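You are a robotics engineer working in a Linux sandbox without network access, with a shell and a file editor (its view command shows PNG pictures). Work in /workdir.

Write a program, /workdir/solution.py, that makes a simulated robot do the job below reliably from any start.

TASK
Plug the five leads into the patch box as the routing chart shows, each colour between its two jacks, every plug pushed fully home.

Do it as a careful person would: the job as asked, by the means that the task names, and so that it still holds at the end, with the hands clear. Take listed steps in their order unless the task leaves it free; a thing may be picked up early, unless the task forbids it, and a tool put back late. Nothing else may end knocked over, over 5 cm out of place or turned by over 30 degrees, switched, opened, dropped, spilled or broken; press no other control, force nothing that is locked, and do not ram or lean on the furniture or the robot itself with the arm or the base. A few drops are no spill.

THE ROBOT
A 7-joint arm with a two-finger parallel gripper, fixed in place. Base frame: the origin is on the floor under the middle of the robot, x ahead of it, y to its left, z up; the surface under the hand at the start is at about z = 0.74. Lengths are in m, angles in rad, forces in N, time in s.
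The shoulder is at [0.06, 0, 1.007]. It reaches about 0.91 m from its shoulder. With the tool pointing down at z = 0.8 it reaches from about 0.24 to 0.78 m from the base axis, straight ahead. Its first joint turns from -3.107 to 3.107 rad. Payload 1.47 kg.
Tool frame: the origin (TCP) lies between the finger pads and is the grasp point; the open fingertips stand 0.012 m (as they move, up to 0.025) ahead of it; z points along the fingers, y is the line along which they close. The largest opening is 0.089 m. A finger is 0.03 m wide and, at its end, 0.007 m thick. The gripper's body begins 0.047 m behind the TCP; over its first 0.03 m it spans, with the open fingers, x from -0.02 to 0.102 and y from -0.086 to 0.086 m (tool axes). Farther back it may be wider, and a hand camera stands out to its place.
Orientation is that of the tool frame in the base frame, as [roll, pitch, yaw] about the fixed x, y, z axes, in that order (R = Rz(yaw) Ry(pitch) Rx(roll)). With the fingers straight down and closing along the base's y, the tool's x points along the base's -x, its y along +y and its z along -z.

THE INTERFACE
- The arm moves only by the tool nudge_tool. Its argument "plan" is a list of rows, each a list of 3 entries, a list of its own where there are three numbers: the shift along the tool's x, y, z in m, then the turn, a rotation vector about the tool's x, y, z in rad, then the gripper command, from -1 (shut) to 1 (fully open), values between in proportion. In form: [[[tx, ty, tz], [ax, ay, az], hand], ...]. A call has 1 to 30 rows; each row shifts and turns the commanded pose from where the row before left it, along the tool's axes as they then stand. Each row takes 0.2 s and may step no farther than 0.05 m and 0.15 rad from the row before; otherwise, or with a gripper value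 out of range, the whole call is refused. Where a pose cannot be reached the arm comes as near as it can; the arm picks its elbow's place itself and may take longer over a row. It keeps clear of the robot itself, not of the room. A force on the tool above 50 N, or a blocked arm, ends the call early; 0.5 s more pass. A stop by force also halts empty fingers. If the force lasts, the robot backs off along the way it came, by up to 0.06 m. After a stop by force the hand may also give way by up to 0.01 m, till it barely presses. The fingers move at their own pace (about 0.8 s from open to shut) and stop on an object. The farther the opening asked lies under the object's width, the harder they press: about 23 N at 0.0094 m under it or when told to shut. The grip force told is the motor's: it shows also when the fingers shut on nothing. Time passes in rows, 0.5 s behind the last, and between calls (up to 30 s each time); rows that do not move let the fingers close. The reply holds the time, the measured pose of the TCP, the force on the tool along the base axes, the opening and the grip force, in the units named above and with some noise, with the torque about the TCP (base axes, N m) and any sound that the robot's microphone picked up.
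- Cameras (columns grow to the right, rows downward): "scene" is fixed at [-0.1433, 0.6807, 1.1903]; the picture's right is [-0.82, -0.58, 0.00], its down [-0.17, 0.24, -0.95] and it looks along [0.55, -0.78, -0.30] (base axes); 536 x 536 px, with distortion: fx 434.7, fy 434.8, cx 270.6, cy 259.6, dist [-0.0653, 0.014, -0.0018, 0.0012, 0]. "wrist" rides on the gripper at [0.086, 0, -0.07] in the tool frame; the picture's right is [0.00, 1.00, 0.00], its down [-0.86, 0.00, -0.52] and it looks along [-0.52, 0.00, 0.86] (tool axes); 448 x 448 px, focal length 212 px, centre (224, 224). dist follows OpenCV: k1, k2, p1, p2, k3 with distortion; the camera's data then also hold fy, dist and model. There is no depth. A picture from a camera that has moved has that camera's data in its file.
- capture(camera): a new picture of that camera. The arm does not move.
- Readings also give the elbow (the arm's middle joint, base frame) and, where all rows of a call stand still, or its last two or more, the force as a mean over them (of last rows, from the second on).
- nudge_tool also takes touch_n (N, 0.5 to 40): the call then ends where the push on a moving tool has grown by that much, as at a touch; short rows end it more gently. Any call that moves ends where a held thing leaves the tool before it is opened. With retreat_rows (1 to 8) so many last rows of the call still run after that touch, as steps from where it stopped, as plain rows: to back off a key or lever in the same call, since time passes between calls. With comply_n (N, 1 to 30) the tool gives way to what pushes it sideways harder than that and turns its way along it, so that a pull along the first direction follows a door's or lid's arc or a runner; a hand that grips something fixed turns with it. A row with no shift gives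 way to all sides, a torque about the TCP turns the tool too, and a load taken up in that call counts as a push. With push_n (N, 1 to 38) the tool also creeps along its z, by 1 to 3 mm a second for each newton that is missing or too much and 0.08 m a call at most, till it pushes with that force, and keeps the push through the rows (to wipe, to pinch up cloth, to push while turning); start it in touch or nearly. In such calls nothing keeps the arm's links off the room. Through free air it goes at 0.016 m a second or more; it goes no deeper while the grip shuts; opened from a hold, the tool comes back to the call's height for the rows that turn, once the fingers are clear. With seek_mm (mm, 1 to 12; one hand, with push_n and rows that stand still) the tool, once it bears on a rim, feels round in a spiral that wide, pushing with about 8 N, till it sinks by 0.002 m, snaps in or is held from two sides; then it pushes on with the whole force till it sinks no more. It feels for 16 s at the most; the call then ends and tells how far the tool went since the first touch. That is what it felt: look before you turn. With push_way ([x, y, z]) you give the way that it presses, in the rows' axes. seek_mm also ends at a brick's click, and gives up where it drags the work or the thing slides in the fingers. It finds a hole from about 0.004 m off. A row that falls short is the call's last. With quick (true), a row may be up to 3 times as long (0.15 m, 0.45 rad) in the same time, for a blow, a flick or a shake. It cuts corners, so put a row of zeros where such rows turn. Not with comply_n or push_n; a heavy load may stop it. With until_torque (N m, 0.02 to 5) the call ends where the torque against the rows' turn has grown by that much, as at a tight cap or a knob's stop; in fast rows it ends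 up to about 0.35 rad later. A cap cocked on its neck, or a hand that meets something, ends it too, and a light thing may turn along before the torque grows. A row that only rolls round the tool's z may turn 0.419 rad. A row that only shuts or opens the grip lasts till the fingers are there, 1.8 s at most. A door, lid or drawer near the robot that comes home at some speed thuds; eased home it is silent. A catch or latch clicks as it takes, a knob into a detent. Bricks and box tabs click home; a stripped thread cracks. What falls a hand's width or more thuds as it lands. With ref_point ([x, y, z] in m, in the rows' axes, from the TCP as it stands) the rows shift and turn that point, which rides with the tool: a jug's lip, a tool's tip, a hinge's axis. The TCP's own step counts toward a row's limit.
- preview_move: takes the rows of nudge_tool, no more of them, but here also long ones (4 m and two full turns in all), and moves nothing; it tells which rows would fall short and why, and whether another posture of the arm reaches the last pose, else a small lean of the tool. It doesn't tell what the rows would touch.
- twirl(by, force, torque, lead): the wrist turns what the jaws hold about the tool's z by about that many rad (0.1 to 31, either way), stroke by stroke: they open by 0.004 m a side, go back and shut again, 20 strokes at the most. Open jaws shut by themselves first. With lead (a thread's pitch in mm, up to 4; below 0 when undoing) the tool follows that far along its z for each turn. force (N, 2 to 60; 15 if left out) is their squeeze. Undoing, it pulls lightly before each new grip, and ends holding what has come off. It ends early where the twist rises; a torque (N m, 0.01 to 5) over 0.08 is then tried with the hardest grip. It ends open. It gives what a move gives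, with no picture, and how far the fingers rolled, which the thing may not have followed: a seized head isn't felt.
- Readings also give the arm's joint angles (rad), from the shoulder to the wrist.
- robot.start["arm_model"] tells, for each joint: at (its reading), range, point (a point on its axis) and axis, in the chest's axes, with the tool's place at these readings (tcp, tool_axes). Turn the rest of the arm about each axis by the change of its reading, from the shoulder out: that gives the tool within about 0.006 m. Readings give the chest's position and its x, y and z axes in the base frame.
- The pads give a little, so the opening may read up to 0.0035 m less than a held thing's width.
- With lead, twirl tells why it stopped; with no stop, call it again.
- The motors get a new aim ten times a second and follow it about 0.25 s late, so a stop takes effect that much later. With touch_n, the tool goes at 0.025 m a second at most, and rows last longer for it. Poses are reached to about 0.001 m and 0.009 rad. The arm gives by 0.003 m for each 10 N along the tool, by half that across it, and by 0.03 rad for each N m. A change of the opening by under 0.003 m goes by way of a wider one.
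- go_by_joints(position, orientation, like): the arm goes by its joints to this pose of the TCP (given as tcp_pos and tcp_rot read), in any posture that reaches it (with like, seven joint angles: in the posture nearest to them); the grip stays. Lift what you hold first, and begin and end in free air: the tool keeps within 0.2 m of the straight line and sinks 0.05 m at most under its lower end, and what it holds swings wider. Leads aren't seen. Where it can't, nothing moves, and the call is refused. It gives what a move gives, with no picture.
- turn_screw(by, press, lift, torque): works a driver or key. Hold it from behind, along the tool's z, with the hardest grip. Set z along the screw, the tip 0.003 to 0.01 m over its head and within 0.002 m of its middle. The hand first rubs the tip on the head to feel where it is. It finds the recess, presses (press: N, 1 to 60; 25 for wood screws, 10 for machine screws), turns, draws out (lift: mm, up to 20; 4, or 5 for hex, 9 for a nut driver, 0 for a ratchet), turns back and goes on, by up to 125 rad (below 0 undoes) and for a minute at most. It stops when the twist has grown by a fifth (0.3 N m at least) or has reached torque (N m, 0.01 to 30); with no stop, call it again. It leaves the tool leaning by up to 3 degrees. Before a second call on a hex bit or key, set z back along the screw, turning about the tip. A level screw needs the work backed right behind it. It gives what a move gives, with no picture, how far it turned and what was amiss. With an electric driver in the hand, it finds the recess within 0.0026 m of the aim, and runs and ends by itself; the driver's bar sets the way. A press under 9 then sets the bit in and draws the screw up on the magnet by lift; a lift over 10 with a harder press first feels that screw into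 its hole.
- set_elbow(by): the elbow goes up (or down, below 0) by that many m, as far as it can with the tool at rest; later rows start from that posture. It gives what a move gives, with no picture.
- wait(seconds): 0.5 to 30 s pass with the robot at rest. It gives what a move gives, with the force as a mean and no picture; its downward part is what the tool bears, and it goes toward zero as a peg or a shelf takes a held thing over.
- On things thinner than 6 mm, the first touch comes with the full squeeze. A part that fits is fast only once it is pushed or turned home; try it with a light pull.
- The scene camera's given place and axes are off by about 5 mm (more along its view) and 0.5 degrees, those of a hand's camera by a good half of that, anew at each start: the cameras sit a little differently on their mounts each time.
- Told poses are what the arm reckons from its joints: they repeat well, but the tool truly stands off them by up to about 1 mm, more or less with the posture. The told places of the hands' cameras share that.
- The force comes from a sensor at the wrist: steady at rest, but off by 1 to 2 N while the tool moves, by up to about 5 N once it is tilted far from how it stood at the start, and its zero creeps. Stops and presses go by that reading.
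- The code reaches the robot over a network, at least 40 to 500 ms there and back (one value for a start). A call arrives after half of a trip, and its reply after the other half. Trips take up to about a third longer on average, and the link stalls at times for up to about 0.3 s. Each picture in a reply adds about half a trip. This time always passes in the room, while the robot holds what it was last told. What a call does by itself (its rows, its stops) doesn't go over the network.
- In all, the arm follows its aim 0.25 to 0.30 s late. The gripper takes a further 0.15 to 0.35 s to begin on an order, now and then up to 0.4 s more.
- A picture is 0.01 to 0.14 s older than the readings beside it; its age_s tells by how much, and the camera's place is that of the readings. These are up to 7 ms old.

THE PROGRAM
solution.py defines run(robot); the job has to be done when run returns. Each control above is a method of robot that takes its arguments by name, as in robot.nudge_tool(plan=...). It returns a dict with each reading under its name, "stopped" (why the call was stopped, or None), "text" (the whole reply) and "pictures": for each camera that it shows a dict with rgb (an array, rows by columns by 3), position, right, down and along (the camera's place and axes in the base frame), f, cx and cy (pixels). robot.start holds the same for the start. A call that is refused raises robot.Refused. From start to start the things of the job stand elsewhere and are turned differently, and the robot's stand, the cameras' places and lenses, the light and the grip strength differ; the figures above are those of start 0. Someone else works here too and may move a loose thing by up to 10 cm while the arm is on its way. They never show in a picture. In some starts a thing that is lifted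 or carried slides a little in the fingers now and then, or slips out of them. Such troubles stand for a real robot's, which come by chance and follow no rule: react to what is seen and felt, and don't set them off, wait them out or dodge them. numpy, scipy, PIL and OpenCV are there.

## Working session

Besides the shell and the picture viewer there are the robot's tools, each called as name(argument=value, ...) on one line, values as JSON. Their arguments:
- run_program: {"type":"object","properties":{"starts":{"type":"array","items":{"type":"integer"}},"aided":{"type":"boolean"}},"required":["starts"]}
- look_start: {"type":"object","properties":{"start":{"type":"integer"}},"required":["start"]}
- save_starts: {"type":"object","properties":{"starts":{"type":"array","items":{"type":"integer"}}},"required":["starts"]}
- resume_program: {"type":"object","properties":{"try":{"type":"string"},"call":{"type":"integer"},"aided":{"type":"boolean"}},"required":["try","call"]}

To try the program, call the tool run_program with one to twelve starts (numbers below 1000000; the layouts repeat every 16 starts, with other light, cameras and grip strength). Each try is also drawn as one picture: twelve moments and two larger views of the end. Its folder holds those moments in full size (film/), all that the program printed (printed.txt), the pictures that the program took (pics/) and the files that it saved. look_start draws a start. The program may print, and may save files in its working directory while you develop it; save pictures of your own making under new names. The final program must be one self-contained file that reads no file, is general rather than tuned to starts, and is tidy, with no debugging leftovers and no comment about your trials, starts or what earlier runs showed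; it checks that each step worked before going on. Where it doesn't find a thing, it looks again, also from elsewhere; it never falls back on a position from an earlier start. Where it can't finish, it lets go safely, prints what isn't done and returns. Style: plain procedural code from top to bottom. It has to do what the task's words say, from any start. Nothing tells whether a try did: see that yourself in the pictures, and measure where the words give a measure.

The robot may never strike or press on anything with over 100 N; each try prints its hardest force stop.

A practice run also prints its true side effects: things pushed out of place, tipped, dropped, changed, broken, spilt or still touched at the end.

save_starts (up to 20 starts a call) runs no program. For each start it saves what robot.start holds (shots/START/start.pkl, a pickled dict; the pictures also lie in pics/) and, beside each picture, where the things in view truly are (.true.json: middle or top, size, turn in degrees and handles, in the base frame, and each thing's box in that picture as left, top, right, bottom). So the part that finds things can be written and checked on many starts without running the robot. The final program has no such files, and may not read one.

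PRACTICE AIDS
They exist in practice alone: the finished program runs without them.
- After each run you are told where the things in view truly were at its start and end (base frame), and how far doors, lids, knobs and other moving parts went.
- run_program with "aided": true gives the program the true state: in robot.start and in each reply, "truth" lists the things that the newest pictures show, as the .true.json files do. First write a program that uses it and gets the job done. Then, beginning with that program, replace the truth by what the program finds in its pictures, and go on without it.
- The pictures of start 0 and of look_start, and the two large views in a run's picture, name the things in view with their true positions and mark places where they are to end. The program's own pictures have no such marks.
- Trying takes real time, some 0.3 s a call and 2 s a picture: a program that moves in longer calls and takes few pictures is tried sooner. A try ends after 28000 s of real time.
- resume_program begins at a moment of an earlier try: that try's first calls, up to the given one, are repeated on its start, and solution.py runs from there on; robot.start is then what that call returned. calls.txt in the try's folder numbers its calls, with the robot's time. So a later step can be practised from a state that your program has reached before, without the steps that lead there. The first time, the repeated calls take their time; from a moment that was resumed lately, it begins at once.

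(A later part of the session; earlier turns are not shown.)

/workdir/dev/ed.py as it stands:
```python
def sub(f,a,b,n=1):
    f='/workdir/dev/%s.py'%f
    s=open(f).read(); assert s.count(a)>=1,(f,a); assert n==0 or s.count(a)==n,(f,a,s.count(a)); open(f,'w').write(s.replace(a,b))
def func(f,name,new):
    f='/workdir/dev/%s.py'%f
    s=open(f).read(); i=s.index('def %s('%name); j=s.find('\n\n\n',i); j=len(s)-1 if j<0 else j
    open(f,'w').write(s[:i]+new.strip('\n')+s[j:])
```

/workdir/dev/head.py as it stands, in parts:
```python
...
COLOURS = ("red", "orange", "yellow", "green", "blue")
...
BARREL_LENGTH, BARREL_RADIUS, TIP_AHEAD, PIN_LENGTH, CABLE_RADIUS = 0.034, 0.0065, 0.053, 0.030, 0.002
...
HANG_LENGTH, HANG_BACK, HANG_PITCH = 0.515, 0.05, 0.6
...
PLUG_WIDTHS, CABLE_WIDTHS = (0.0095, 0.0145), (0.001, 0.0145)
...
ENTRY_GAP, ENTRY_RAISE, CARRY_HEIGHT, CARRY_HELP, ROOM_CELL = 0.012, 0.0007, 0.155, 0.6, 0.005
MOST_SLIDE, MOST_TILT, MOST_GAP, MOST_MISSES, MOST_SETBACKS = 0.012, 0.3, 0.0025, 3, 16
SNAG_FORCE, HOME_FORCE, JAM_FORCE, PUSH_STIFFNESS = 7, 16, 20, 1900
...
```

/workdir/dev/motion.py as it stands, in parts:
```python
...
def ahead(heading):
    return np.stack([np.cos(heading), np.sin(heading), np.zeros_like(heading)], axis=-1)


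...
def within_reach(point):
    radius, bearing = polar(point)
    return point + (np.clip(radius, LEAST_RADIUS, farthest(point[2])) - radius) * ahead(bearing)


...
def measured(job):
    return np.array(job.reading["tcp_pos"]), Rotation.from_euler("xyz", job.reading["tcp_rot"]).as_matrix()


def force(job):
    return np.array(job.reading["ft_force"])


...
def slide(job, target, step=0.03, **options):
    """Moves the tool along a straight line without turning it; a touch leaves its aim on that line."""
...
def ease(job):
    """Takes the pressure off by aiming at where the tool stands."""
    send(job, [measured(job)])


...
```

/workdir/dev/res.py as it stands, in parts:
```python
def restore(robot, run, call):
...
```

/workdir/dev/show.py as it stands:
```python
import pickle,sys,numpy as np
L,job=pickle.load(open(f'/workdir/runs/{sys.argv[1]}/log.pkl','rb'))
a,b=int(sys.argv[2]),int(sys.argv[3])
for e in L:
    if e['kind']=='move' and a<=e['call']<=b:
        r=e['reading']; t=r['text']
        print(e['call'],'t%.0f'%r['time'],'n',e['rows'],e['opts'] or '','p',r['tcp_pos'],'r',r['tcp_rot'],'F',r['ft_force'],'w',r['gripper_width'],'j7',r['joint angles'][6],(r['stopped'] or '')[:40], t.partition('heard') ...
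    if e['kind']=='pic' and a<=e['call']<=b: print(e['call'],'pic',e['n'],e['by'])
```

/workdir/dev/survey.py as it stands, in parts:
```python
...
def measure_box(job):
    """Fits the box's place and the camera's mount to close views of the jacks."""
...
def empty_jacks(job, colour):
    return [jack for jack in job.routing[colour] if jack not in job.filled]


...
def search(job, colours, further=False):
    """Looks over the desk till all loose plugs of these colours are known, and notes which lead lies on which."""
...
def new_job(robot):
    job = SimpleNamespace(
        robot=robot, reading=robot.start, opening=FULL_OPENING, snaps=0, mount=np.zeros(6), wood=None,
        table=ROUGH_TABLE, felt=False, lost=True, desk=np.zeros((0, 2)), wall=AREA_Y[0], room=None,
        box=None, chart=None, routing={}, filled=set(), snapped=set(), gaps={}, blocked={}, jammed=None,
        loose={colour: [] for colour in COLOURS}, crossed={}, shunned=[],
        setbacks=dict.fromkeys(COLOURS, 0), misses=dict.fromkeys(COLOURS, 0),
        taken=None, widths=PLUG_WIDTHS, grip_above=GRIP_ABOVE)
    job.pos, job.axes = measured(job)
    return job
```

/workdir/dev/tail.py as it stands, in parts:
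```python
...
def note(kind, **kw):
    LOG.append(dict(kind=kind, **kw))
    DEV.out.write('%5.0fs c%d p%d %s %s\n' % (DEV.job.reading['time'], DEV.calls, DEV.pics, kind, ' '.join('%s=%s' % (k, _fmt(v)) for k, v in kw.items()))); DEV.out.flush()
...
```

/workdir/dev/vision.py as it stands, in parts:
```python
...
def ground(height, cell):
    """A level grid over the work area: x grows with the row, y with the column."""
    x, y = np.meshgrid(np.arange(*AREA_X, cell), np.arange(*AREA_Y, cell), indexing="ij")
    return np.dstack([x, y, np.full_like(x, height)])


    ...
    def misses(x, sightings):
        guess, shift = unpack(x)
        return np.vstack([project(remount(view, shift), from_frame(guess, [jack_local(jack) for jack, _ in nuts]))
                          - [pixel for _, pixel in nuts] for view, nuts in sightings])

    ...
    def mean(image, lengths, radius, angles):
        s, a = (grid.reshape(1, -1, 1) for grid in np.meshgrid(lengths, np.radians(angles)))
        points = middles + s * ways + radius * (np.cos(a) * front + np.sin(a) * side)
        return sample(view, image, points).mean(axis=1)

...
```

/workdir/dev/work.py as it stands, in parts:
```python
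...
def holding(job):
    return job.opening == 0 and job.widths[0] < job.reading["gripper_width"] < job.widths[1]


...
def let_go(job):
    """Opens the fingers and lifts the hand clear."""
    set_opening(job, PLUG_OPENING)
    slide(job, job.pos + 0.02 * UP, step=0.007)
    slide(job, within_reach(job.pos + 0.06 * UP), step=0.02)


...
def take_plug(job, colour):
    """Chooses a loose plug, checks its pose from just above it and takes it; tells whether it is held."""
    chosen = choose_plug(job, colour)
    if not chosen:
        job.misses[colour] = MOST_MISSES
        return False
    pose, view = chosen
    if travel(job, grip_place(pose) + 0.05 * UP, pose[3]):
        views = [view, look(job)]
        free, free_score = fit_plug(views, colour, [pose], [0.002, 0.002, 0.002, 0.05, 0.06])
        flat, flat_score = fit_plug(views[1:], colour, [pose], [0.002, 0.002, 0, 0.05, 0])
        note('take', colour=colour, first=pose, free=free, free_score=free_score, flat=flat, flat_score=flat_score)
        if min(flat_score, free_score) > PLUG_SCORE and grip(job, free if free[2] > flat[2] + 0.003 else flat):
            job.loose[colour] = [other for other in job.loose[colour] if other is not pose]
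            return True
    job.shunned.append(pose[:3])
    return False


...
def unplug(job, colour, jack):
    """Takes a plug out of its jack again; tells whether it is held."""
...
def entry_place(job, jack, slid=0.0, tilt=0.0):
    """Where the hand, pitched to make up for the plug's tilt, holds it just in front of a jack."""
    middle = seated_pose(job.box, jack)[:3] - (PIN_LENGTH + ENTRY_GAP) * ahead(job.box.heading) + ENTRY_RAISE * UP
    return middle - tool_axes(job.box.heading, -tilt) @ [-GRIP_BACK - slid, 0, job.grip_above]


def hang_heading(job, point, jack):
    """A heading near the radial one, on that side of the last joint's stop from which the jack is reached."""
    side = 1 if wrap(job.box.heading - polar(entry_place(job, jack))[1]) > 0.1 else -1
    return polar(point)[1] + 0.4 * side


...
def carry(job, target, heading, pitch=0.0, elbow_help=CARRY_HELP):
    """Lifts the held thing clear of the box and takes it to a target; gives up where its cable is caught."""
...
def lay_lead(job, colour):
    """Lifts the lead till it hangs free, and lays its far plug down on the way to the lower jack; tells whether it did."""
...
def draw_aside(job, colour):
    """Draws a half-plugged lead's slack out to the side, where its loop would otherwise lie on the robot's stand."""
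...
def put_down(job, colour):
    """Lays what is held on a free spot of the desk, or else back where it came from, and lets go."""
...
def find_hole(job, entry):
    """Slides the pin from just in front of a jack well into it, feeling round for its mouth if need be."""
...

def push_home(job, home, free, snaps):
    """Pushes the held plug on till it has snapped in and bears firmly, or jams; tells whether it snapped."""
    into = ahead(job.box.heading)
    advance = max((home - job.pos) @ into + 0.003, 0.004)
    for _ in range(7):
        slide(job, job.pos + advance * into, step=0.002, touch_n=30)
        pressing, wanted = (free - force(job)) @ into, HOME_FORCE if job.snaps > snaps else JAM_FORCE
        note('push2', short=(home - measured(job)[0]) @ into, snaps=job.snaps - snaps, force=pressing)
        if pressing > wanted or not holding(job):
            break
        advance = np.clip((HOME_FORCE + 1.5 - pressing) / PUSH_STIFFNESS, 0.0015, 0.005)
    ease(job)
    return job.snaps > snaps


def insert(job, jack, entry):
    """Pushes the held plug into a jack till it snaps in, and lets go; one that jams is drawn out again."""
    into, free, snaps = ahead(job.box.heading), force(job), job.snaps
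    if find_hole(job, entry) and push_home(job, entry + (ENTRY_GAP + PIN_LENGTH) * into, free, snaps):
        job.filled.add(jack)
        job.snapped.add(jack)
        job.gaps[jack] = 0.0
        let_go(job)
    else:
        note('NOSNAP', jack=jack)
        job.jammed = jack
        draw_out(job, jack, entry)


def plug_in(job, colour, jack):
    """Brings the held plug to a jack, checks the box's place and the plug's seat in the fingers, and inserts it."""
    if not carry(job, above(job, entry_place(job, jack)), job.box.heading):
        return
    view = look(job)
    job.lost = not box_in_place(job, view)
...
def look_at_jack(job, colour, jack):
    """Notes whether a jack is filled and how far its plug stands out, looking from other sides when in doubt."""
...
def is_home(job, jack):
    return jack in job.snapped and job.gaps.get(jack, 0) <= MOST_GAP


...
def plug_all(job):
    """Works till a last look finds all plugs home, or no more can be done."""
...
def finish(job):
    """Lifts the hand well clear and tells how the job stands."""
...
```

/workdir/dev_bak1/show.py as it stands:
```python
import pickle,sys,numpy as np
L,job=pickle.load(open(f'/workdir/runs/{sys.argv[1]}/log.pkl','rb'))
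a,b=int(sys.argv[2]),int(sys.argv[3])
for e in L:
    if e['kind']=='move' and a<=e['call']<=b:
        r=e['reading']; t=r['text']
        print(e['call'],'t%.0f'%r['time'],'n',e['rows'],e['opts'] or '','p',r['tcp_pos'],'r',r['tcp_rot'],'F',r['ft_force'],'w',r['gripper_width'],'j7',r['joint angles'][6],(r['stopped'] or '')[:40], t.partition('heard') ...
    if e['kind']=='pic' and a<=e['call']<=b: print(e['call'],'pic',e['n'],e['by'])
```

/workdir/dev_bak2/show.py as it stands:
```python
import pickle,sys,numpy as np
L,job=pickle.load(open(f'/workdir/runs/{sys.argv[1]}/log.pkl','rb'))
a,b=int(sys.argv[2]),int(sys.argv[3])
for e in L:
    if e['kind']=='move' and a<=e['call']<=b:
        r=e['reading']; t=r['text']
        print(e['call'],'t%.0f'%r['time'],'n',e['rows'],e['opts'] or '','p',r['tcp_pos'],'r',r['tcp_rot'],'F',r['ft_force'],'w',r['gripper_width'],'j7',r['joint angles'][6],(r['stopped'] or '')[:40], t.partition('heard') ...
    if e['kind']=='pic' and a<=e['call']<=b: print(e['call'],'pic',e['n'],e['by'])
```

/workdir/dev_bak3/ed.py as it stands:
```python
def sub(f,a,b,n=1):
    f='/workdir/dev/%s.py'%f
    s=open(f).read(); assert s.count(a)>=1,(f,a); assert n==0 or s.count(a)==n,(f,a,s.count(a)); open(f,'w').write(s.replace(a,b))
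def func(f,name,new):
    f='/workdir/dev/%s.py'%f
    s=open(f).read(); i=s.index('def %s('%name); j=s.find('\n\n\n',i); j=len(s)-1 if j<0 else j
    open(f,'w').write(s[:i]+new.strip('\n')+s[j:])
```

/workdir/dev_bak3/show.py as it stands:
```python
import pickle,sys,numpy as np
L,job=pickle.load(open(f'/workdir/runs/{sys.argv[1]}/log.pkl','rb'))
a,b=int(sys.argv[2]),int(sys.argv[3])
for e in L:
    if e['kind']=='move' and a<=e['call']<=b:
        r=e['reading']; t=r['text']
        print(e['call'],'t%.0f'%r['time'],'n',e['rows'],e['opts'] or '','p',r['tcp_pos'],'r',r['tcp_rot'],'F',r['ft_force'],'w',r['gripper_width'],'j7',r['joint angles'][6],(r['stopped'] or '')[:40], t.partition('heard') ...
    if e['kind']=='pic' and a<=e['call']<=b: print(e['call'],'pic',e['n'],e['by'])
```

```bash
cd /workdir && python3 dev/brief.py 030_start366 | cut -c1-420 | tail -n +121 | grep -v "SNAG\|PUTDOWN" | head -60; grep -c SNAG runs/02[4-9]*/out.txt runs/030*/out.txt | grep -v ":0"; python3 - <<'EOF'
import pickle,numpy as np
I=pickle.load(open('/workdir/dev/ins.pkl','rb'))
rows=[]
for c in I:
    if not c['tags']: continue
    T=[e for _,e in c['tags']]
    p1=T[0]['short']*1e3; sk=[e['short']*1e3 for e in T if e['kind']=='seek']; n2=sum(e['kind']=='push2' for e in T)
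    rows.append((p1,sk[0] if sk else np.nan,n2,any(e['kind']=='NOSNAP' for e in T),sum(e['kind']=='push1' for e in T)))
R=np.array(rows,float)
for a in range(6,32):
    m=(R[:,0]>=a)&(R[:,0]<a+1)
    if m.any(): print(a,m.sum(),'seek short',np.round(np.sort(R[m,1][~np.isnan(R[m,1])]),0).astype(int).tolist()[::max(1,m.sum()//12)],'n2 %.1f'%R[m,2].mean(),'max',R[m,2].max(),'nosnap',R[m,3].sum(),'second',(R[m,4]>1).sum())
EOF
```

```text
2263s c906 p173 blue,(0,2)
      c907 p173 SHORT pos=(0.3503, 0.4047, 1.1714) why=: row 9 (row 9: joint 1 at its end (1 is at the shoulder); short by 0.015 m and 0.052 rad) joints allow a turn about 
      c908 p173 SHORT pos=(0.3499, 0.4039, 1.1750) why=: row 1 (row 1: joint 1 at its end (1 is at the shoulder); short by 0.006 m and 0.017 rad) joints allow a turn about 
      c909 p173 SHORT pos=(0.3500, 0.4027, 1.1801) why=: row 2 (row 2: joint 1 at its end (1 is at the shoulder); short by 0.008 m and 0.035 rad) joints allow a turn about  take0.91 spot[-0.1,-0.18] r0.074
      c933 p177 FAILED step=blue
2356s c933 p177 blue,(0,2) take0.87 spot[-0.03,0.27] r0.070
      c960 p181 FAILED step=blue
2439s c960 p181 inspect,(9,9) seatNONE seatNONE seatNONE seatNONE seatNONE seatNONE seatNONE seatNONE seatNONE seat3.5 seatNONE seat2.5
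      c988 p194 UNPLUG jack=(1, 2)
      c992 p194 sound what=: pop
      c992 p194 REPUSH gap=0.0025 push1 32.7 seek 14.5 p2(2.6 s1 13N) p2(1.9 s1 17N) seat3.0 seat2.5 seat2.5 seatNONE seatNONE seat3.0
      c1012 p200 UNPLUG jack=(1, 3)
      c1016 p200 sound what=: pop
      c1016 p200 REPUSH gap=0.0030 push1 32.8 seek 13.1 p2(2.0 s1 12N) p2(1.3 s1 19N) seatNONE seatNONE seat2.5 seatNONE seatNONE seatNONE seatNONE seatNONE seatNONE seatNONE seatNONE seat-1.0
2568s c1049 p212 inspect,(9,9) seatNONE seatNONE seatNONE seatNONE seatNONE seatNONE seatNONE seatNONE seatNONE seatNONE seatNONE seat3.5
      c1079 p225 UNPLUG jack=(1, 2)
      c1083 p225 sound what=: pop
      c1083 p225 REPUSH gap=0.0035 push1 33.2 seek 15.8 p2(3.1 s1 17N) seat3.0 seatNONE seat3.5 seatNONE seatNONE seat2.5
      c1102 p231 UNPLUG jack=(1, 3)
      c1106 p231 sound what=: pop
      c1106 p231 REPUSH gap=0.0025 push1 32.4 seek 14.2 p2(2.2 s1 12N) p2(1.3 s1 17N) seat2.5 seatNONE seat2.0 seatNONE seatNONE seatNONE seatNONE seatNONE seatNONE seat-1.0
2697s c1136 p241 inspect,(9,9) seatNONE seatNONE seatNONE seatNONE seatNONE seatNONE seatNONE seatNONE seatNONE seatNONE seatNONE seat3.0
      c1166 p254 UNPLUG jack=(1, 2)
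      c1170 p254 sound what=: pop
      c1170 p254 REPUSH gap=0.0030 push1 32.2 seek 14.6 p2(2.0 s1 15N) p2(2.0 s1 17N) seat2.5 seat3.5 seat3.0 seatNONE seat2.0 seatNONE seatNONE seatNONE seatNONE seatNONE seatNONE seatNONE seatNONE seat-1.0
2796s c1208 p268 inspect,(9,9) seatNONE seatNONE seatNONE seatNONE seatNONE seatNONE seatNONE seatNONE seat6.5
      c1233 p278 UNPLUG jack=(1, 1)
      c1237 p278 sound what=: pop
      c1237 p278 REPUSH gap=0.0065 push1 36.6 seek 17.4 p2(5.3 s1 19N) seat5.0 seat4.0 seat4.5 seat3.0 seat2.5 seat2.5
      c1256 p284 UNPLUG jack=(1, 2)
      c1260 p284 sound what=: pop
      c1260 p284 REPUSH gap=0.0025 push1 32.3 seek 14.1 p2(2.5 s1 13N) p2(1.4 s1 16N) p2(1.2 s1 19N) seat2.5 seat3.0 seat3.0 seatNONE seatNONE seat2.5
      c1281 p290 UNPLUG jack=(1, 3)
      c1285 p290 sound what=: pop
      c1285 p290 REPUSH gap=0.0025 push1 33.2 seek 14.3 p2(2.5 s1 12N) p2(2.2 s1 19N) seat2.5 seat1.5 seatNONE seatNONE seatNONE seatNONE seatNONE seatNONE seat-1.0
runs/024_start295/out.txt:3
runs/026_start321/out.txt:4
runs/026_start327/out.txt:2
runs/026_start328/out.txt:3
runs/026_start333/out.txt:2
runs/026_start335/out.txt:2
runs/030_start366/out.txt:44
7 3 seek short [] n2 3.0 max 3.0 nosnap 0.0 second 0
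8 6 seek short [] n2 3.0 max 3.0 nosnap 0.0 second 0
9 4 seek short [] n2 3.0 max 3.0 nosnap 0.0 second 0
10 58 seek short [] n2 3.0 max 4.0 nosnap 0.0 second 0
11 88 seek short [] n2 2.9 max 7.0 nosnap 0.0 second 0
12 24 seek short [] n2 2.8 max 7.0 nosnap 1.0 second 0
13 3 seek short [] n2 2.7 max 3.0 nosnap 0.0 second 0
14 10 seek short [] n2 3.7 max 7.0 nosnap 0.0 second 0
15 25 seek short [] n2 3.5 max 7.0 nosnap 1.0 second 0
16 28 seek short [-5, -1, 0, 0, 0, 0, 1, 2, 2, 3, 4, 5, 5, 8] n2 3.0 max 5.0 nosnap 0.0 second 0
17 15 seek short [-1, -1, 0, 0, 1, 1, 1, 3, 3, 4, 4, 4, 4, 4, 9] n2 3.1 max 4.0 nosnap 1.0 second 0
18 5 seek short [1, 3, 3, 4, 7] n2 3.0 max 4.0 nosnap 1.0 second 0
19 1 seek short [6] n2 5.0 max 5.0 nosnap 0.0 second 0
21 1 seek short [-1] n2 2.0 max 2.0 nosnap 0.0 second 0
23 2 seek short [4, 4] n2 3.5 max 5.0 nosnap 0.0 second 0
24 2 seek short [4, 5] n2 3.0 max 3.0 nosnap 0.0 second 0
25 2 seek short [0, 6] n2 2.0 max 2.0 nosnap 0.0 second 0
26 13 seek short [0, 3, 4, 4, 5, 5, 5, 5, 6, 7, 9, 9, 11] n2 3.4 max 4.0 nosnap 0.0 second 0
27 31 seek short [-1, 1, 2, 3, 4, 4, 4, 5, 6, 7, 7, 7, 8, 9, 9, 11] n2 3.4 max 5.0 nosnap 0.0 second 0
28 40 seek short [-1, 1, 3, 4, 5, 6, 7, 9, 9, 9, 10, 10, 10, 11] n2 3.0 max 4.0 nosnap 0.0 second 0
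29 14 seek short [3, 4, 5, 6, 6, 8, 9, 10, 10, 11, 11, 11, 11, 12] n2 2.9 max 4.0 nosnap 0.0 second 0
```

```bash
cd /workdir && grep -h "UNPLUG\|pop" runs/02[4-9]*/out.txt runs/030*/out.txt | wc -l; for c in 371 988 1012 1079 1233; do python3 dev/show.py 030_start366 $((c+3)) $((c+6)) | cut -c1-200; echo; done; grep SNAG runs/024_start295/out.txt | cut -c1-150; python3 - <<'EOF'
import pickle
for run,c in (('030_start366',229),('029_start355',197),('029_start355',198)):
    L,job=pickle.load(open('/workdir/runs/%s/log.pkl'%run,'rb'))
    for e in L:
        if e['kind']=='move' and e['call']==c: print(run,e['opts'],e['reading']['text'][-420:])
EOF
```

```text
42
374 t849 n 13 {'touch_n': 4} p [0.3902, 0.1907, 0.7868] r [-3.14, -0.002, -2.974] F [-1.3, -0.4, -0.5] w 0.0223 j7 -2.812  
375 t850 n 1  p [0.3904, 0.1904, 0.7867] r [-3.142, 0.002, -2.975] F [-1.1, -2.8, -0.5] w 0.0127 j7 -2.812  
376 t855 n 22 {'touch_n': 20} p [0.3496, 0.1838, 0.7867] r [3.14, 0.002, -2.974] F [0.2, 1.1, -0.3] w 0.0127 j7 -2.728  : pop
377 pic 87 do_step

991 t2485 n 1  p [0.4661, 0.2006, 0.8377] r [-3.133, -0.009, -2.976] F [-0.8, -6.9, 2.2] w 0.0127 j7 -2.227  
992 t2489 n 20 {'touch_n': 20} p [0.4267, 0.1972, 0.8385] r [-3.138, -0.005, -2.972] F [1.1, -1.4, 0.5] w 0.0127 j7 -2.187  : pop
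993 t2492 n 18 {'touch_n': 6} p [0.4357, 0.1991, 0.8378] r [-3.14, -0.009, -2.972] F [-1.1, -0.7, 0.3] w 0.0127 j7 -2.199 stopped in row 8: the force on the tool  
994 t2498 n 5 {'push_n': 15, 'seek_mm': 6, 'push_way': [-1.0, -2.2838454777482953e-17, 0.0]} p [0.4543, 0.1984, 0.8394] r [-3.131, -0.03, -2.969] F [-1.9, -1.5, -0.1] w 0.0127 j7 -2.239 stopped in row

1015 t2524 n 1  p [0.4739, 0.1533, 0.8383] r [-3.136, -0.005, -2.974] F [-0.8, -5.8, 1.4] w 0.0127 j7 -2.323  
1016 t2528 n 20 {'touch_n': 20} p [0.4355, 0.1503, 0.8387] r [3.141, -0.001, -2.97] F [-0.2, -0.4, 0.2] w 0.0127 j7 -2.288  : pop
1017 t2530 n 18 {'touch_n': 6} p [0.4438, 0.1513, 0.8388] r [3.141, -0.003, -2.97] F [-1.7, -0.5, 0.2] w 0.0127 j7 -2.297 stopped in row 7: the force on the tool  
1018 t2537 n 5 {'push_n': 15, 'seek_mm': 6, 'push_way': [-1.0, -2.2838454777482953e-17, 0.0]} p [0.4638, 0.1511, 0.84] r [-3.138, -0.026, -2.965] F [-1.7, -1.0, -0.7] w 0.0127 j7 -2.337 stopped in row

1082 t2620 n 1  p [0.4647, 0.2004, 0.8378] r [-3.135, -0.002, -2.976] F [-0.7, -5.6, 1.1] w 0.0127 j7 -2.215  
1083 t2624 n 20 {'touch_n': 20} p [0.4274, 0.1966, 0.8383] r [-3.138, 0.002, -2.972] F [0.8, -2.0, 0.5] w 0.0127 j7 -2.176  : pop
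1084 t2626 n 18 {'touch_n': 6} p [0.4355, 0.1972, 0.8378] r [-3.14, 0.0, -2.976] F [-1.2, -2.0, 0.4] w 0.0127 j7 -2.183 stopped in row 7: the force on the tool  
1085 t2630 n 5 {'push_n': 15, 'seek_mm': 6, 'push_way': [-1.0, -2.2838454777482953e-17, 0.0]} p [0.4529, 0.1984, 0.8395] r [-3.119, -0.026, -2.97] F [-1.4, -2.4, 0.4] w 0.0127 j7 -2.22 stopped in row 

1236 t2844 n 1  p [0.4538, 0.2472, 0.8387] r [-3.135, -0.002, -2.974] F [-1.3, -5.7, 1.9] w 0.0127 j7 -2.14  
1237 t2848 n 18 {'touch_n': 20} p [0.4186, 0.2438, 0.8383] r [-3.141, 0.002, -2.974] F [-0.5, -0.7, 0.6] w 0.0127 j7 -2.096  : pop
1238 t2850 n 18 {'touch_n': 6} p [0.4239, 0.2444, 0.8382] r [-3.141, 0.002, -2.974] F [-1.8, -1.6, 0.8] w 0.0127 j7 -2.103 stopped in row 6: the force on the tool  
1239 t2854 n 5 {'push_n': 15, 'seek_mm': 6, 'push_way': [-1.0, -2.2838454777482953e-17, 0.0]} p [0.4432, 0.2454, 0.8398] r [-3.129, -0.026, -2.969] F [-0.9, -1.7, 0.2] w 0.0127 j7 -2.15 stopped in row

  299s c125 p27 SNAG pos=[0.3089, 0.4966, 0.8543] why=short
  301s c126 p27 SNAG pos=[0.3192, 0.4724, 0.8642] why=short
  302s c127 p27 SNAG pos=[0.3274, 0.4562, 0.8711] why=short
030_start366 {'push_n': 15, 'seek_mm': 6, 'push_way': [-0.9999999999999999, 1.5544373755708462e-16, 0.0]} orce: [-8.04, -1.4, -0.45]
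torque: [0.16, 0.26, 0.15]
gripper_width: 0.0127
finger_force: 21.9
joint angles: [1.147, 0.377, -0.532, 1.988, 0.229, 0.883, -2.758]
elbow: [0.146, 0.1261, 1.263]
joints allow a turn about the tool's z of: [6.283, -0.349]
the tool went since the first touch: [0.004, -0.0003, 0.003]
chest position: [-0.0, 0.0003, 1.0071]
chest axes: [[1.0, 0.0, 0.0], [0.0, 1.0, -0.0003], [0.0, 0.0003, 1.0]]
029_start355 {'push_n': 15, 'seek_mm': 6, 'push_way': [-0.9989062868351978, -3.826703259251435e-17, 0.04675713978760574]} , 1.089, 1.686, 2.4, -1.169, 1.293, -1.789]
elbow: [0.214, -0.2119, 1.1479]
joints allow a turn about the tool's z of: [5.585, -1.222]
the tool went since the first touch: [0.0138, -0.001, -0.0002]
chest position: [-0.0, 0.0002, 1.0069]
chest axes: [[1.0, 0.0, 0.0001], [0.0, 1.0, 0.0], [-0.0001, 0.0, 1.0]]
stopped in row 5: it sank and bears again, or is held from two sides; the commanded pose is now the measured one
029_start355 {'touch_n': 30} 237, 0.1541, 0.8379]
tcp_rot: [-3.136, 0.003, 3.028]
ft_force: [-15.4, -0.3, 4.2]
torque: [-0.03, 0.17, -0.06]
gripper_width: 0.0129
finger_force: 28.0
joint angles: [-1.131, 1.087, 1.681, 2.388, -1.161, 1.3, -1.801]
elbow: [0.2169, -0.2099, 1.148]
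joints allow a turn about the tool's z of: [5.585, -1.222]
chest position: [-0.0003, 0.0002, 1.0069]
chest axes: [[1.0, 0.0, 0.0004], [0.0, 1.0, 0.0], [-0.0004, 0.0, 1.0]]
```

```bash
cd /workdir && cat dev/mkx.sh; cat dev/x1.py; cat dev/x1.txt; cat dev/faults.py; python3 dev/brief.py 024_start295 q | cut -c1-300
```

```text
#!/bin/bash
cd /workdir; cat dev/head.py dev/motion.py dev/vision.py dev/survey.py dev/work.py dev/tail.py dev/res.py dev/$1.py > solution.py; python3 -m py_compile solution.py && echo built
import os
def _run(robot):
    run, call, colour = open('/workdir/dev/x1.txt').read().split()
    job = restore(robot, run, int(call))
    search(job, [colour])
    for _ in range(6):
        if not empty_jacks(job, colour): break
        note('step', step=(colour, empty_jacks(job, colour)[0]))
        if do_step(job, colour): break
        job.misses[colour] += 1; note('FAILED', step=colour)
    look(job)
025_start299 272 green


import sys as _sys
_plain_send, _plain_step = send, do_step
def send(job, poses, **options):
    if not hasattr(DEV, 'rng'): DEV.rng = np.random.default_rng(int(abs(job.pos @ [1e4, 1e5, 1e6]))); DEV.drops = 0
    names, f = [], _sys._getframe()
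    while f: names.append(f.f_code.co_name); f = f.f_back
    if holding(job) and len(poses) > 1 and ('carry' in names or 'lay_lead' in names or 'plug_in' in names) and 'insert' not in names and DEV.drops < 3 and DEV.rng.random() < 0.05:
        DEV.drops += 1
        _plain_send(job, poses[:1 + DEV.rng.integers(len(poses))])
        note('DROP', pos=job.pos, local=to_frame(job.box, job.pos), where=[n for n in names if n in ('carry', 'lay_lead', 'plug_in', 'draw_aside', 'put_down')])
        job.opening = 0.03; _plain_send(job, [(job.pos, job.axes)])
        job.opening = 0.0; _plain_send(job, [(job.pos, job.axes)])
        job.reading['stopped'] = 'the held thing left'
        return False
    return _plain_send(job, poses, **options)
def do_step(job, colour):
    if DEV.rng.random() < 0.04:
        a = DEV.rng.random() * 6.28; d = DEV.rng.uniform(0.02, 0.1)
        job.box = SimpleNamespace(origin=job.box.origin + d * ahead(a), heading=job.box.heading + DEV.rng.normal() * 0.1)
        note('BOXSHIFT', d=d, a=a)
    if DEV.rng.random() < 0.1:
        shift = 0.1 * ahead(DEV.rng.random() * 6.28)
        job.loose[colour] = [p + np.append(shift, [0, 0]) for p in job.loose[colour]]
        note('LEADSHIFT', shift=shift)
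    return _plain_step(job, colour)
== 024_start295 end 905s c397 p90 seeks 3 All five leads are plugged in.
250s c105 p23 orange,(1,1) take0.95
      c121 p27 ASIDE side=1.0000
      c123 p27 SHORT pos=(0.3242, 0.4753, 0.8634) why=: row 5 (row 5: joint 3, 7 at its end (1 is at the shoulder); short by 0.025 m and 0.105 rad) joints allow a turn abo
      c124 p27 SHORT pos=(0.3168, 0.4850, 0.8591) why=: row 2 (row 2: joint 3, 7 at its end (1 is at the shoulder); short by 0.023 m and 0.087 rad) joints allow a turn abo
      c125 p27 SHORT pos=(0.3089, 0.4966, 0.8543) why=: row 2 (row 2: joint 3, 7 at its end (1 is at the shoulder); short by 0.025 m and 0.105 rad) joints allow a turn abo
      c125 p27 SNAG pos=[0.3089, 0.4966, 0.8543] why=short
      c126 p27 SHORT pos=(0.3192, 0.4724, 0.8642) why=: row 2 (row 2: joint 3, 7 at its end (1 is at the shoulder); short by 0.031 m and 0.017 rad) joints allow a turn abo
      c126 p27 SNAG pos=[0.3192, 0.4724, 0.8642] why=short
      c127 p27 SHORT pos=(0.3274, 0.4562, 0.8711) why=: row 1 (row 1: joint 3, 7 at its end (1 is at the shoulder); short by 0.011 m and 0.017 rad) joints allow a turn abo
      c127 p27 SNAG pos=[0.3274, 0.4562, 0.8711] why=short box9+2 h-2/-0 push1 12.7 p2(1.3 s1 9N) p2(0.9 s1 18N) seat0.0
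```

```bash
cd /workdir && python3 dev/show.py 030_start366 325 333 | cut -c1-170; python3 dev/show.py 030_start366 377 391 | cut -c1-170;  python3 dev/show.py 030_start366 440 446 | cut -c1-170; python3 dev/show.py 030_start366 654 660 | cut -c1-170; python3 dev/show.py 030_start366 39 46 | cut -c1-170; cat dev/res.py; sed -n '/^def carry/,/^def draw_aside/p;/^def draw_out/,/^def entry_place/p;/^def check_jack/,/^def clear_jack/p;/^def fetch/,/^def lies_on/p' dev/work.py
```

```text
325 pic 76 do_step
326 t734 n 5 {'touch_n': 7} p [0.3484, 0.1776, 0.7712] r [-3.135, -0.007, -2.785] F [-2.0, 2.0, -1.8] w 0.0031 j7 -2.937 stopped in row 1: the force on the tool  
327 t735 n 5 {'touch_n': 7} p [0.3482, 0.1773, 0.7733] r [-3.14, -0.002, -2.791] F [-1.3, 2.7, -3.5] w 0.0031 j7 -2.929 stopped in row 1: the force on the tool  
328 t736 n 5 {'touch_n': 7} p [0.3484, 0.1775, 0.7742] r [-3.138, -0.007, -2.787] F [-1.2, 3.1, -4.9] w 0.0031 j7 -2.934 stopped in row 1: the force on the tool  
329 t737 n 5 {'touch_n': 7} p [0.3483, 0.1773, 0.7751] r [-3.131, -0.003, -2.793] F [-1.0, 3.1, -4.9] w 0.0031 j7 -2.904 stopped in row 1: the force on the tool  
330 t738 n 5 {'touch_n': 7} p [0.3482, 0.1771, 0.7757] r [-3.133, -0.011, -2.785] F [-1.3, 3.4, -6.7] w 0.0031 j7 -2.92 stopped in row 1: the force on the tool  
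331 t739 n 4 {'touch_n': 7} p [0.348, 0.1769, 0.7762] r [-3.136, -0.007, -2.791] F [-0.3, 3.4, -6.6] w 0.0031 j7 -2.916 stopped in row 1: the force on the tool  
332 t740 n 2 {'touch_n': 4} p [0.349, 0.177, 0.7736] r [-3.138, -0.005, -2.791] F [-2.5, 1.5, -1.9] w 0.0031 j7 -2.93 stopped in row 2: the force on the tool  
333 t741 n 1  p [0.3491, 0.1768, 0.7724] r [-3.138, -0.005, -2.789] F [-4.2, 2.4, -0.5] w 0.0031 j7 -2.939  
377 pic 87 do_step
378 t860 n 4 {'touch_n': 7} p [0.3498, 0.1833, 0.8953] r [3.14, 0.005, -2.974] F [1.3, 0.1, -3.7] w 0.0127 j7 -2.646  
379 t876 n 17 {'touch_n': 7} p [0.4533, 0.1865, 1.2582] r [-3.131, 0.52, -3.1] F [-1.6, 0.2, -6.1] w 0.0127 j7 -2.541 stopped in row 14: the force on the tool 
380 t878 n 4 {'touch_n': 7} p [0.4579, 0.183, 1.284] r [-3.141, 0.548, -3.105] F [-2.0, -0.3, -4.0] w 0.0133 j7 -2.562 stopped in row 2: the force on the tool  
381 t879 n 4 {'touch_n': 7} p [0.4634, 0.1848, 1.291] r [-3.14, 0.553, -3.109] F [-2.4, 0.7, -8.0] w 0.0133 j7 -2.566 stopped in row 2: the force on the tool  
382 t898 n 18 {'touch_n': 7} p [0.3626, -0.0259, 0.8963] r [3.128, -0.004, 1.648] F [-1.2, -0.6, -0.8] w 0.0133 j7 -1.562  
383 t900 n 3 {'touch_n': 7} p [0.3608, -0.0251, 0.8954] r [-3.138, 0.003, 1.639] F [-1.2, -0.6, -0.4] w 0.0133 j7 -1.546  
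384 t906 n 26 {'touch_n': 4} p [0.3601, -0.0258, 0.7722] r [-3.138, 0.003, 1.639] F [-1.0, -1.0, 0.5] w 0.0127 j7 -1.627 stopped in row 26: the force on the tool 
385 t906 n 1  p [0.3604, -0.0258, 0.771] r [-3.138, 0.002, 1.639] F [-1.1, -1.3, 0.9] w 0.0127 j7 -1.634  
386 t907 n 1 {'touch_n': 4} p [0.3603, -0.0258, 0.7707] r [-3.138, 0.002, 1.639] F [-1.1, -0.9, 0.9] w 0.0127 j7 -1.634 stopped in row 1: the force on the tool  
387 t908 n 1  p [0.3606, -0.0259, 0.7705] r [-3.138, 0.0, 1.639] F [-1.9, -1.1, 4.3] w 0.0127 j7 -1.641  
388 t909 n 1  p [0.3601, -0.0265, 0.7708] r [-3.138, 0.002, 1.639] F [-1.4, -0.7, 1.0] w 0.0127 j7 -1.635  
389 t910 n 1  p [0.3601, -0.0265, 0.7704] r [-3.138, 0.002, 1.639] F [-1.2, -0.8, -0.6] w 0.022 j7 -1.637  
390 t911 n 3  p [0.3609, -0.027, 0.7905] r [-3.138, 0.002, 1.639] F [-1.4, -0.5, -0.9] w 0.022 j7 -1.602  
391 t912 n 4  p [0.3605, -0.0263, 0.8509] r [-3.14, 0.002, 1.639] F [-1.2, -0.7, -0.3] w 0.022 j7 -1.56  
440 pic 98 do_step
441 t1042 n 5 {'touch_n': 7} p [0.3639, -0.0182, 0.8958] r [-3.138, -0.003, 1.632] F [-0.8, -0.6, -0.9] w 0.0127 j7 -1.656  
442 t1054 n 17 {'touch_n': 7} p [0.4304, -0.0166, 1.1535] r [2.991, 0.339, 2.278] F [-0.9, 2.9, -4.6] w 0.0127 j7 -2.173 stopped in row 11: the force on the tool 
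443 t1056 n 8 {'touch_n': 7} p [0.433, -0.0136, 1.1613] r [2.99, 0.356, 2.314] F [-1.4, 4.1, -5.9] w 0.0127 j7 -2.203 stopped in row 2: the force on the tool  
444 t1057 n 8 {'touch_n': 7} p [0.4361, -0.0102, 1.1682] r [2.996, 0.374, 2.344] F [-1.3, 4.5, -6.1] w 0.0127 j7 -2.22 stopped in row 2: the force on the tool  
445 t1079 n 22 {'touch_n': 7} p [0.3509, 0.4025, 0.8983] r [-3.133, -0.002, -1.602] F [-1.5, -0.7, -0.2] w 0.0127 j7 -3.053  
446 t1080 n 3 {'touch_n': 7} p [0.3495, 0.4055, 0.8948] r [3.136, -0.003, -1.592] F [-1.2, -0.7, 0.0] w 0.0127 j7 -3.058  
654 t1587 n 30 {'touch_n': 7} p [0.4113, 0.3923, 1.1899] r [2.719, 0.007, 1.979] F [-1.2, -2.1, -1.3] w 0.0127 j7 -1.052  
655 t1591 n 14 {'touch_n': 7} p [0.4267, 0.3873, 1.2503] r [2.763, 0.367, 2.688] F [-0.3, -3.1, -5.6] w 0.0127 j7 -1.85 stopped in row 7: the force on the tool  
656 t1593 n 8 {'touch_n': 7} p [0.4322, 0.3854, 1.2696] r [2.876, 0.489, 2.995] F [-0.6, -3.1, -8.1] w 0.0127 j7 -2.157 stopped in row 4: the force on the tool  
657 t1595 n 6 {'touch_n': 7} p [0.4364, 0.384, 1.2891] r [3.036, 0.555, -2.957] F [-1.3, -3.6, -10.6] w 0.0127 j7 -2.461 stopped in row 4: the force on the tool  
658 t1597 n 26 {'touch_n': 7} p [0.4418, 0.364, 1.2792] r [2.986, 0.536, -3.039] F [-0.7, -1.3, -1.2] w 0.0127 j7 -2.449 stopped in row 2: the force on the tool  
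659 t1621 n 25 {'touch_n': 7} p [0.3585, -0.0526, 0.8945] r [3.135, 0.009, 1.621] F [-0.7, -0.9, 0.4] w 0.0127 j7 -1.751  
660 t1622 n 3 {'touch_n': 7} p [0.3547, -0.0496, 0.8956] r [-3.135, -0.004, 1.613] F [-0.5, -1.2, 0.4] w 0.0127 j7 -1.745  
39 pic 13 do_step
40 t65 n 5 {'touch_n': 7} p [0.3812, -0.1338, 0.8952] r [-3.14, 0.004, -1.805] F [-0.3, -0.3, -0.1] w 0.0127 j7 1.482  
41 t80 n 30 {'touch_n': 7} p [0.4551, -0.1316, 1.2476] r [2.808, 0.386, 1.691] F [-0.5, -0.2, -0.4] w 0.0127 j7 -1.674  
42 t83 n 7 {'touch_n': 7} p [0.4693, -0.1299, 1.3146] r [3.14, 0.597, 2.433] F [-0.3, -0.2, -0.2] w 0.0127 j7 -2.351  
43 t85 n 7  p [0.3977, -0.071, 1.315] r [3.141, 0.6, 2.536] F [-0.3, -0.4, -0.4] w 0.0127 j7 -2.288  
44 t87 n 6  p [0.3976, -0.0716, 1.2697] r [3.141, 0.6, 2.534] F [-0.3, -0.3, -0.4] w 0.0127 j7 -2.231  
45 t93 n 29  p [0.3968, -0.0706, 1.2431] r [3.141, 0.6, 2.534] F [-0.3, -0.3, 0.0] w 0.0127 j7 -2.19  
46 t96 n 10  p [0.3957, 0.0295, 1.1555] r [3.135, 0.599, 2.821] F [-0.3, -0.4, -0.1] w 0.0127 j7 -2.162  


def restore(robot, run, call):
    L, old = pickle.load(open('/workdir/runs/%s/log.pkl' % run, 'rb'))
    job = new_job(robot)
    e = [e for e in L if e['kind'] == 'pic' and e['call'] <= call + 1][-1]
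    for k in ('mount', 'wood', 'box', 'chart', 'table'): setattr(job, k, e[k])
    job.filled = set(e['filled']); job.snapped = set(e['filled']); job.routing, job.desk, job.wall, job.felt, job.lost = old.routing, old.desk, old.wall, True, False
    job.opening = PLUG_OPENING
    return job
def draw_out(job, jack, place):
    """Pulls the held plug straight back out of a jack till the hand is level with a place; tells whether it came."""
    into = ahead(job.box.heading)
    target = within_reach(job.pos + ((place - job.pos) @ into) * into)
    job.snapped.discard(jack)
    if holding(job) and any(slide(job, target, step=0.002, touch_n=JAM_FORCE) for _ in range(3)) and holding(job):
        job.filled.discard(jack)
        job.taken = np.array([*target, job.box.heading, 0.0])
        return True
    let_go(job)
    return False


def unplug(job, colour, jack):
    """Takes a plug out of its jack again; tells whether it is held."""
    note('UNPLUG', jack=jack)
    pose = seated_pose(job.box, jack)
    pose[:3] -= max(job.gaps.get(jack, 0), 0) * ahead(pose[3])
    if grip(job, pose) and draw_out(job, jack, entry_place(job, jack)):
        return True
    look_at_jack(job, colour, jack)
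    return False


# ---------------------------------------------------------------- carrying a lead

def entry_place(job, jack, slid=0.0, tilt=0.0):
def carry(job, target, heading, pitch=0.0, elbow_help=CARRY_HELP):
    """Lifts the held thing clear of the box and takes it to a target; gives up where its cable is caught."""
    clear = within_reach(np.append(job.pos[:2], job.table + CARRY_HEIGHT))
    for _ in range(3):
        if not holding(job):
            break
        if job.pos[2] > clear[2] - 0.01 or slide(job, clear, touch_n=SNAG_FORCE):
            if travel(job, target, heading, pitch, 0.03, elbow_help, touch_n=SNAG_FORCE):
                return holding(job)
        note('SNAG', pos=job.pos, why=(job.reading['stopped'] or 'short')[:60])
        elbow_help *= bool(job.reading["stopped"])
    return False


def above(job, point):
    return np.append(point[:2], job.table + CARRY_HEIGHT)


def side_of(job, colour, place):
    """1 for a place to the left of a lead's lower jack, -1 for one to its right."""
    return np.sign(to_frame(job.box, place[:3])[1] - jack_local(job.routing[colour][0])[1])


def lay_lead(job, colour):
    """Lifts the lead till it hangs free, and lays its far plug down on the way to the lower jack; tells whether it did."""
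    job.loose[colour], job.crossed = [], {pair: value for pair, value in job.crossed.items() if colour not in pair}
    pose, jack = resting_pose(job, colour), job.routing[colour][0]
    radius, bearing = polar(np.maximum(job.pos, [job.desk[:, 0].min() + 0.19, job.wall + 0.25, 0]))
    top = SHOULDER * [1, 1, 0] + np.clip(radius, 0.38, 0.54) * ahead(bearing) + (job.table + HANG_LENGTH + 0.06) * UP
    tip = np.append(pose[:2], job.table) + 0.045 * ahead(pose[3])
    length = HANG_LENGTH if job.widths == PLUG_WIDTHS else HANG_LENGTH - CABLE_GRIP
    over = tip + HANG_BACK * ahead(hang_heading(job, tip, jack)) + length * UP
    if not carry(job, top, hang_heading(job, top, jack), HANG_PITCH, 0.15):
        return False
    # Grazing the desk slowly stops the far plug from swinging; the slanting descent then tips it over, pin outward.
    for place, step in ((over + 0.06 * UP, 0.022), (over + 0.015 * UP, 0.012), (over - 0.012 * UP, 0.001),
                        (over - 0.1 * (ahead(pose[3]) + UP), 0.018)):
        travel(job, place, hang_heading(job, place, jack), HANG_PITCH, step)
        if not holding(job):
            return False
    job.loose[colour] = [pose]
    for other, poses in job.loose.items():
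        waiting = other != colour and job.routing[other][0] in job.filled and poses
        if waiting and side_of(job, other, poses[0]) == side_of(job, colour, pose):
            job.crossed[other, colour] = 1.0
    return True


def draw_aside(job, colour):
def check_jack(job, colour, jack):
    """Looks at a jack, and inserts its plug anew if that is in but not home; tells whether the plug is home."""
    look_at_jack(job, colour, jack)
    if jack in job.filled and not is_home(job, jack) and unplug(job, colour, jack):
        note('REPUSH', gap=job.gaps.get(jack))
        insert(job, jack, entry_place(job, jack))
        if holding(job):
            put_down(job, colour)
        else:
            look_at_jack(job, colour, jack)
    return is_home(job, jack)


def clear_jack(job, colour, jack):
def fetch(job, colour):
    """Takes a lead by a loose plug or, after repeated misses, by a seated plug or its cable; tells whether it is held."""
    if job.misses[colour] < MOST_MISSES:
        return take_plug(job, colour)
    job.misses[colour] = 0
    job.shunned += [pose[:3] for pose in job.loose[colour]]
    return any(unplug(job, colour, jack) for jack in job.routing[colour] if jack in job.filled) or take_cable(job, colour)


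def do_step(job, colour):
    """Fetches a plug of the colour and plugs it into the lead's first empty jack; tells whether it is in."""
    take_stock(job)
    if job.jammed == empty_jacks(job, colour)[0]:
        clear_jack(job, colour, job.jammed)
        job.jammed = None
    if not fetch(job, colour):
        return False
    look(job)  # dev
    jack, *further = empty_jacks(job, colour)
    if further:
        job.misses[colour] = 0
        if lay_lead(job, colour) and job.widths == PLUG_WIDTHS:
            plug_in(job, colour, jack)
    elif job.widths == PLUG_WIDTHS:
        draw_aside(job, colour)
        plug_in(job, colour, jack)
    if holding(job):
        put_down(job, colour)
        return False
    if job.opening == 0:
        let_go(job)
    check_jack(job, colour, jack)
    return jack in job.filled


def lies_on(job, upper, under):
```

```bash
cd /workdir && grep SNAG runs/026*/out.txt | cut -c1-170
```

```text
runs/026_start321/out.txt:  881s c367 p91 SNAG pos=[0.4654, 0.2295, 1.2937] why=stopped in row 16: the force on the tool changed by as much 
runs/026_start321/out.txt:  882s c368 p91 SNAG pos=[0.4657, 0.229, 1.2929] why=stopped in row 1: the force on the tool changed by as much a
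runs/026_start321/out.txt:  883s c369 p91 SNAG pos=[0.4656, 0.2299, 1.2928] why=stopped in row 1: the force on the tool changed by as much a
runs/026_start321/out.txt:  887s c370 p91 SNAG pos=[0.4541, 0.2608, 1.2317] why=stopped in row 7: the held thing left the tool; the commande
runs/026_start327/out.txt:  176s c80 p20 SNAG pos=[0.3221, -0.2504, 0.8954] why=the held thing left
runs/026_start327/out.txt:  313s c132 p28 SNAG pos=[0.2558, 0.3105, 0.8952] why=the held thing left
runs/026_start328/out.txt:  200s c85 p21 SNAG pos=[0.393, 0.1949, 1.0731] why=the held thing left
runs/026_start328/out.txt:  735s c282 p59 SNAG pos=[0.2417, -0.4422, 0.8231] why=short
runs/026_start328/out.txt:  753s c287 p59 SNAG pos=[0.2448, -0.4447, 0.8208] why=short
runs/026_start333/out.txt:  288s c123 p27 SNAG pos=[0.5085, -0.2744, 1.0458] why=the held thing left
runs/026_start333/out.txt:  560s c245 p51 SNAG pos=[0.2888, -0.2572, 0.8429] why=the held thing left
runs/026_start335/out.txt:  406s c163 p34 SNAG pos=[0.246, 0.466, 0.8698] why=the held thing left
runs/026_start335/out.txt:  533s c228 p51 SNAG pos=[0.333, 0.4402, 0.8441] why=the held thing left
```

```bash
cd /workdir && python3 - <<'EOF'
exec(open('dev/ed.py').read())
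func('work','draw_out','''
def draw_out(job, jack):
    """Pulls the held plug straight back out of a jack; tells whether it came free."""
    into, free = ahead(job.box.heading), force(job)
    target = within_reach(job.pos + ((entry_place(job, jack) - job.pos) @ into) * into)
    job.snapped.discard(jack)
    if slide(job, target, step=0.002, touch_n=JAM_FORCE) and holding(job) and (force(job) - free) @ into < SNAG_FORCE:
        job.filled.discard(jack)
        job.taken = np.array([*target, job.box.heading, 0.0])
        return True
    note('NOTOUT', force=force(job) - free)
    let_go(job)
    return False
''')
sub('work','draw_out(job, jack, entry_place(job, jack))','draw_out(job, jack)')
func('work','push_home','''
def push_home(job, home, free, snaps):
    """Pushes the held plug on till it has snapped in and bears firmly, or jams."""
    into = ahead(job.box.heading)
    advance = max((home - job.pos) @ into + 0.003, 0.004)
    for _ in range(10):
        slide(job, job.pos + advance * into, step=0.002, touch_n=30)
        pressing, wanted = (free - force(job)) @ into, HOME_FORCE if job.snaps > snaps else JAM_FORCE
        note('push2', short=(home - measured(job)[0]) @ into, snaps=job.snaps - snaps, force=pressing)
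        if pressing > wanted or not holding(job) or (measured(job)[0] - home) @ into > MOST_OVERSHOOT:
            break
        advance = np.clip((HOME_FORCE + 1.5 - pressing) / PUSH_STIFFNESS, 0.0015, 0.005)
    ease(job)
''')
sub('head','MOST_SLIDE, MOST_TILT, MOST_GAP, MOST_MISSES, MOST_SETBACKS = 0.012, 0.3, 0.0025, 3, 16',
 'MOST_SLIDE, MOST_TILT, MOST_GAP, MOST_OVERSHOOT = 0.012, 0.3, 0.0025, 0.007\nMOST_MISSES, MOST_SETBACKS = 3, 16')
func('work','insert','''
def insert(job, jack, entry):
    """Pushes the held plug into a jack till it snaps in or jams, and lets go; keeps it if the hole is not found."""
    into, free, snaps = ahead(job.box.heading), force(job), job.snaps
    home = entry + (ENTRY_GAP + PIN_LENGTH) * into
    if find_hole(job, entry):
        push_home(job, home, free, snaps)
        job.filled.add(jack)
        job.gaps[jack] = (home - job.pos) @ into
        if job.snaps > snaps:
            job.snapped.add(jack)
            job.gaps[jack] = 0.0
        if jack not in job.snapped: note('NOSNAP', jack=jack)  # dev
    elif holding(job):
        note('NOHOLE', jack=jack)
        job.jammed = jack
        return
    let_go(job)
''')
func('work','check_jack','''
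def check_jack(job, colour, jack):
    """Looks at a jack and tells whether its plug is home. One that is not is inserted anew, or else laid aside."""
    look_at_jack(job, colour, jack)
    if jack in job.filled and not is_home(job, jack):
        measure_box(job)
        look_at_jack(job, colour, jack)
    if jack in job.filled and not is_home(job, jack) and unplug(job, colour, jack):
        note('REPUSH', gap=job.gaps.get(jack))
        insert(job, jack, entry_place(job, jack))
        if not holding(job):
            look_at_jack(job, colour, jack)
        if holding(job) or jack in job.filled - job.snapped and unplug(job, colour, jack):
            job.jammed = jack
            put_down(job, colour)
    return is_home(job, jack)
''')
sub('work','''    if not carry(job, top, hang_heading(job, top, jack), HANG_PITCH, 0.15):
        return False
''','''    if not carry(job, top, hang_heading(job, top, jack), HANG_PITCH, 0.15):
        if holding(job) and job.reading["stopped"]:
            job.caught.add(colour)
        return False
''')
sub('work','''    if further:
        job.misses[colour] = 0
        if lay_lead(job, colour) and job.widths == PLUG_WIDTHS:
            plug_in(job, colour, jack)
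    elif job.widths == PLUG_WIDTHS:
        draw_aside(job, colour)
''','''    if further and colour not in job.caught:
        job.misses[colour] = 0
        if lay_lead(job, colour) and job.widths == PLUG_WIDTHS:
            plug_in(job, colour, jack)
    elif job.widths == PLUG_WIDTHS:
        job.caught.discard(colour)
        draw_aside(job, colour)
''')
sub('survey','crossed={}, shunned=[],','crossed={}, caught=set(), shunned=[],')
sub('work','''    if not chosen:
        job.misses[colour] = MOST_MISSES
        return False
''','''    if not chosen:
        job.misses[colour] = MOST_MISSES
        for jack in empty_jacks(job, colour):
            look_at_jack(job, colour, jack)
        return False
''')
EOF
sed -n '/^def take_plug/,/^def take_cable/p;/^def look_at_jack/,/^def check_jack/p' dev/work.py
cat > dev/x2.py <<'EOF'
def _run(robot):
    run, call, colour, tier = open('/workdir/dev/x1.txt').read().split()
    job = restore(robot, run, int(call))
    L, old = pickle.load(open('/workdir/runs/%s/log.pkl' % run, 'rb'))
    e = [e for e in L if e['kind'] == 'pic' and e['call'] <= int(call) + 1][-1]
    job.pos, job.axes = e['cmd']; job.opening = 0.0; job.reading = dict(e['reading'])
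    job.room = np.full(ground(job.table, ROOM_CELL).shape[:2], 0.1); job.taken = np.array([0.35, 0.4, 0.7466, 1.6, 0])
    jack = job.routing[colour][int(tier)]
    note('step', step=(colour, jack))
    insert(job, jack, job.pos)
    check_jack(job, colour, jack)
    search(job, [c for c in COLOURS if empty_jacks(job, c)])
    plug_all(job)
    finish(job)
EOF
echo "030_start366 227 blue 1" > dev/x1.txt; bash dev/mkx.sh x2; sed -n 225,230p runs/030_start366/calls.txt
```

```text
def take_plug(job, colour):
    """Chooses a loose plug, checks its pose from just above it and takes it; tells whether it is held."""
    chosen = choose_plug(job, colour)
    if not chosen:
        job.misses[colour] = MOST_MISSES
        for jack in empty_jacks(job, colour):
            look_at_jack(job, colour, jack)
        return False
    pose, view = chosen
    if travel(job, grip_place(pose) + 0.05 * UP, pose[3]):
        views = [view, look(job)]
        free, free_score = fit_plug(views, colour, [pose], [0.002, 0.002, 0.002, 0.05, 0.06])
        flat, flat_score = fit_plug(views[1:], colour, [pose], [0.002, 0.002, 0, 0.05, 0])
        note('take', colour=colour, first=pose, free=free, free_score=free_score, flat=flat, flat_score=flat_score)
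        if min(flat_score, free_score) > PLUG_SCORE and grip(job, free if free[2] > flat[2] + 0.003 else flat):
            job.loose[colour] = [other for other in job.loose[colour] if other is not pose]
            return True
    job.shunned.append(pose[:3])
    return False


def take_cable(job, colour):
def look_at_jack(job, colour, jack):
    """Notes whether a jack is filled and how far its plug stands out, looking from other sides when in doubt."""
    place, gaps = grip_place(seated_pose(job.box, jack)), []
    for back, height, turn in ((0.0, 0.08, 0.0), (0.03, 0.1, 0.4), (-0.02, 0.1, -0.4)):
        travel(job, place + height * UP - back * ahead(job.box.heading), job.box.heading + turn, elbow_help=CARRY_HELP)
        view = look(job)
        gap = seating(view, job.box, colour, jack)
        note('seated', jack=jack, gap=gap)
        if gap is not None:
            gaps.append(gap)
            job.filled.add(jack)
            job.gaps[jack] = min(gaps)
            if gap <= MOST_GAP:
                return
        elif not gaps and jack in dict(find_nuts(view, job.box, 0.004)):
            job.filled.discard(jack)
            job.snapped.discard(jack)
            return


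def check_jack(job, colour, jack):
built
225 534.2 s nudge_tool
226 535.5 s nudge_tool
227 535.6 s capture
228 539.3 s nudge_tool
229 556.8 s nudge_tool
230 558.6 s nudge_tool
```

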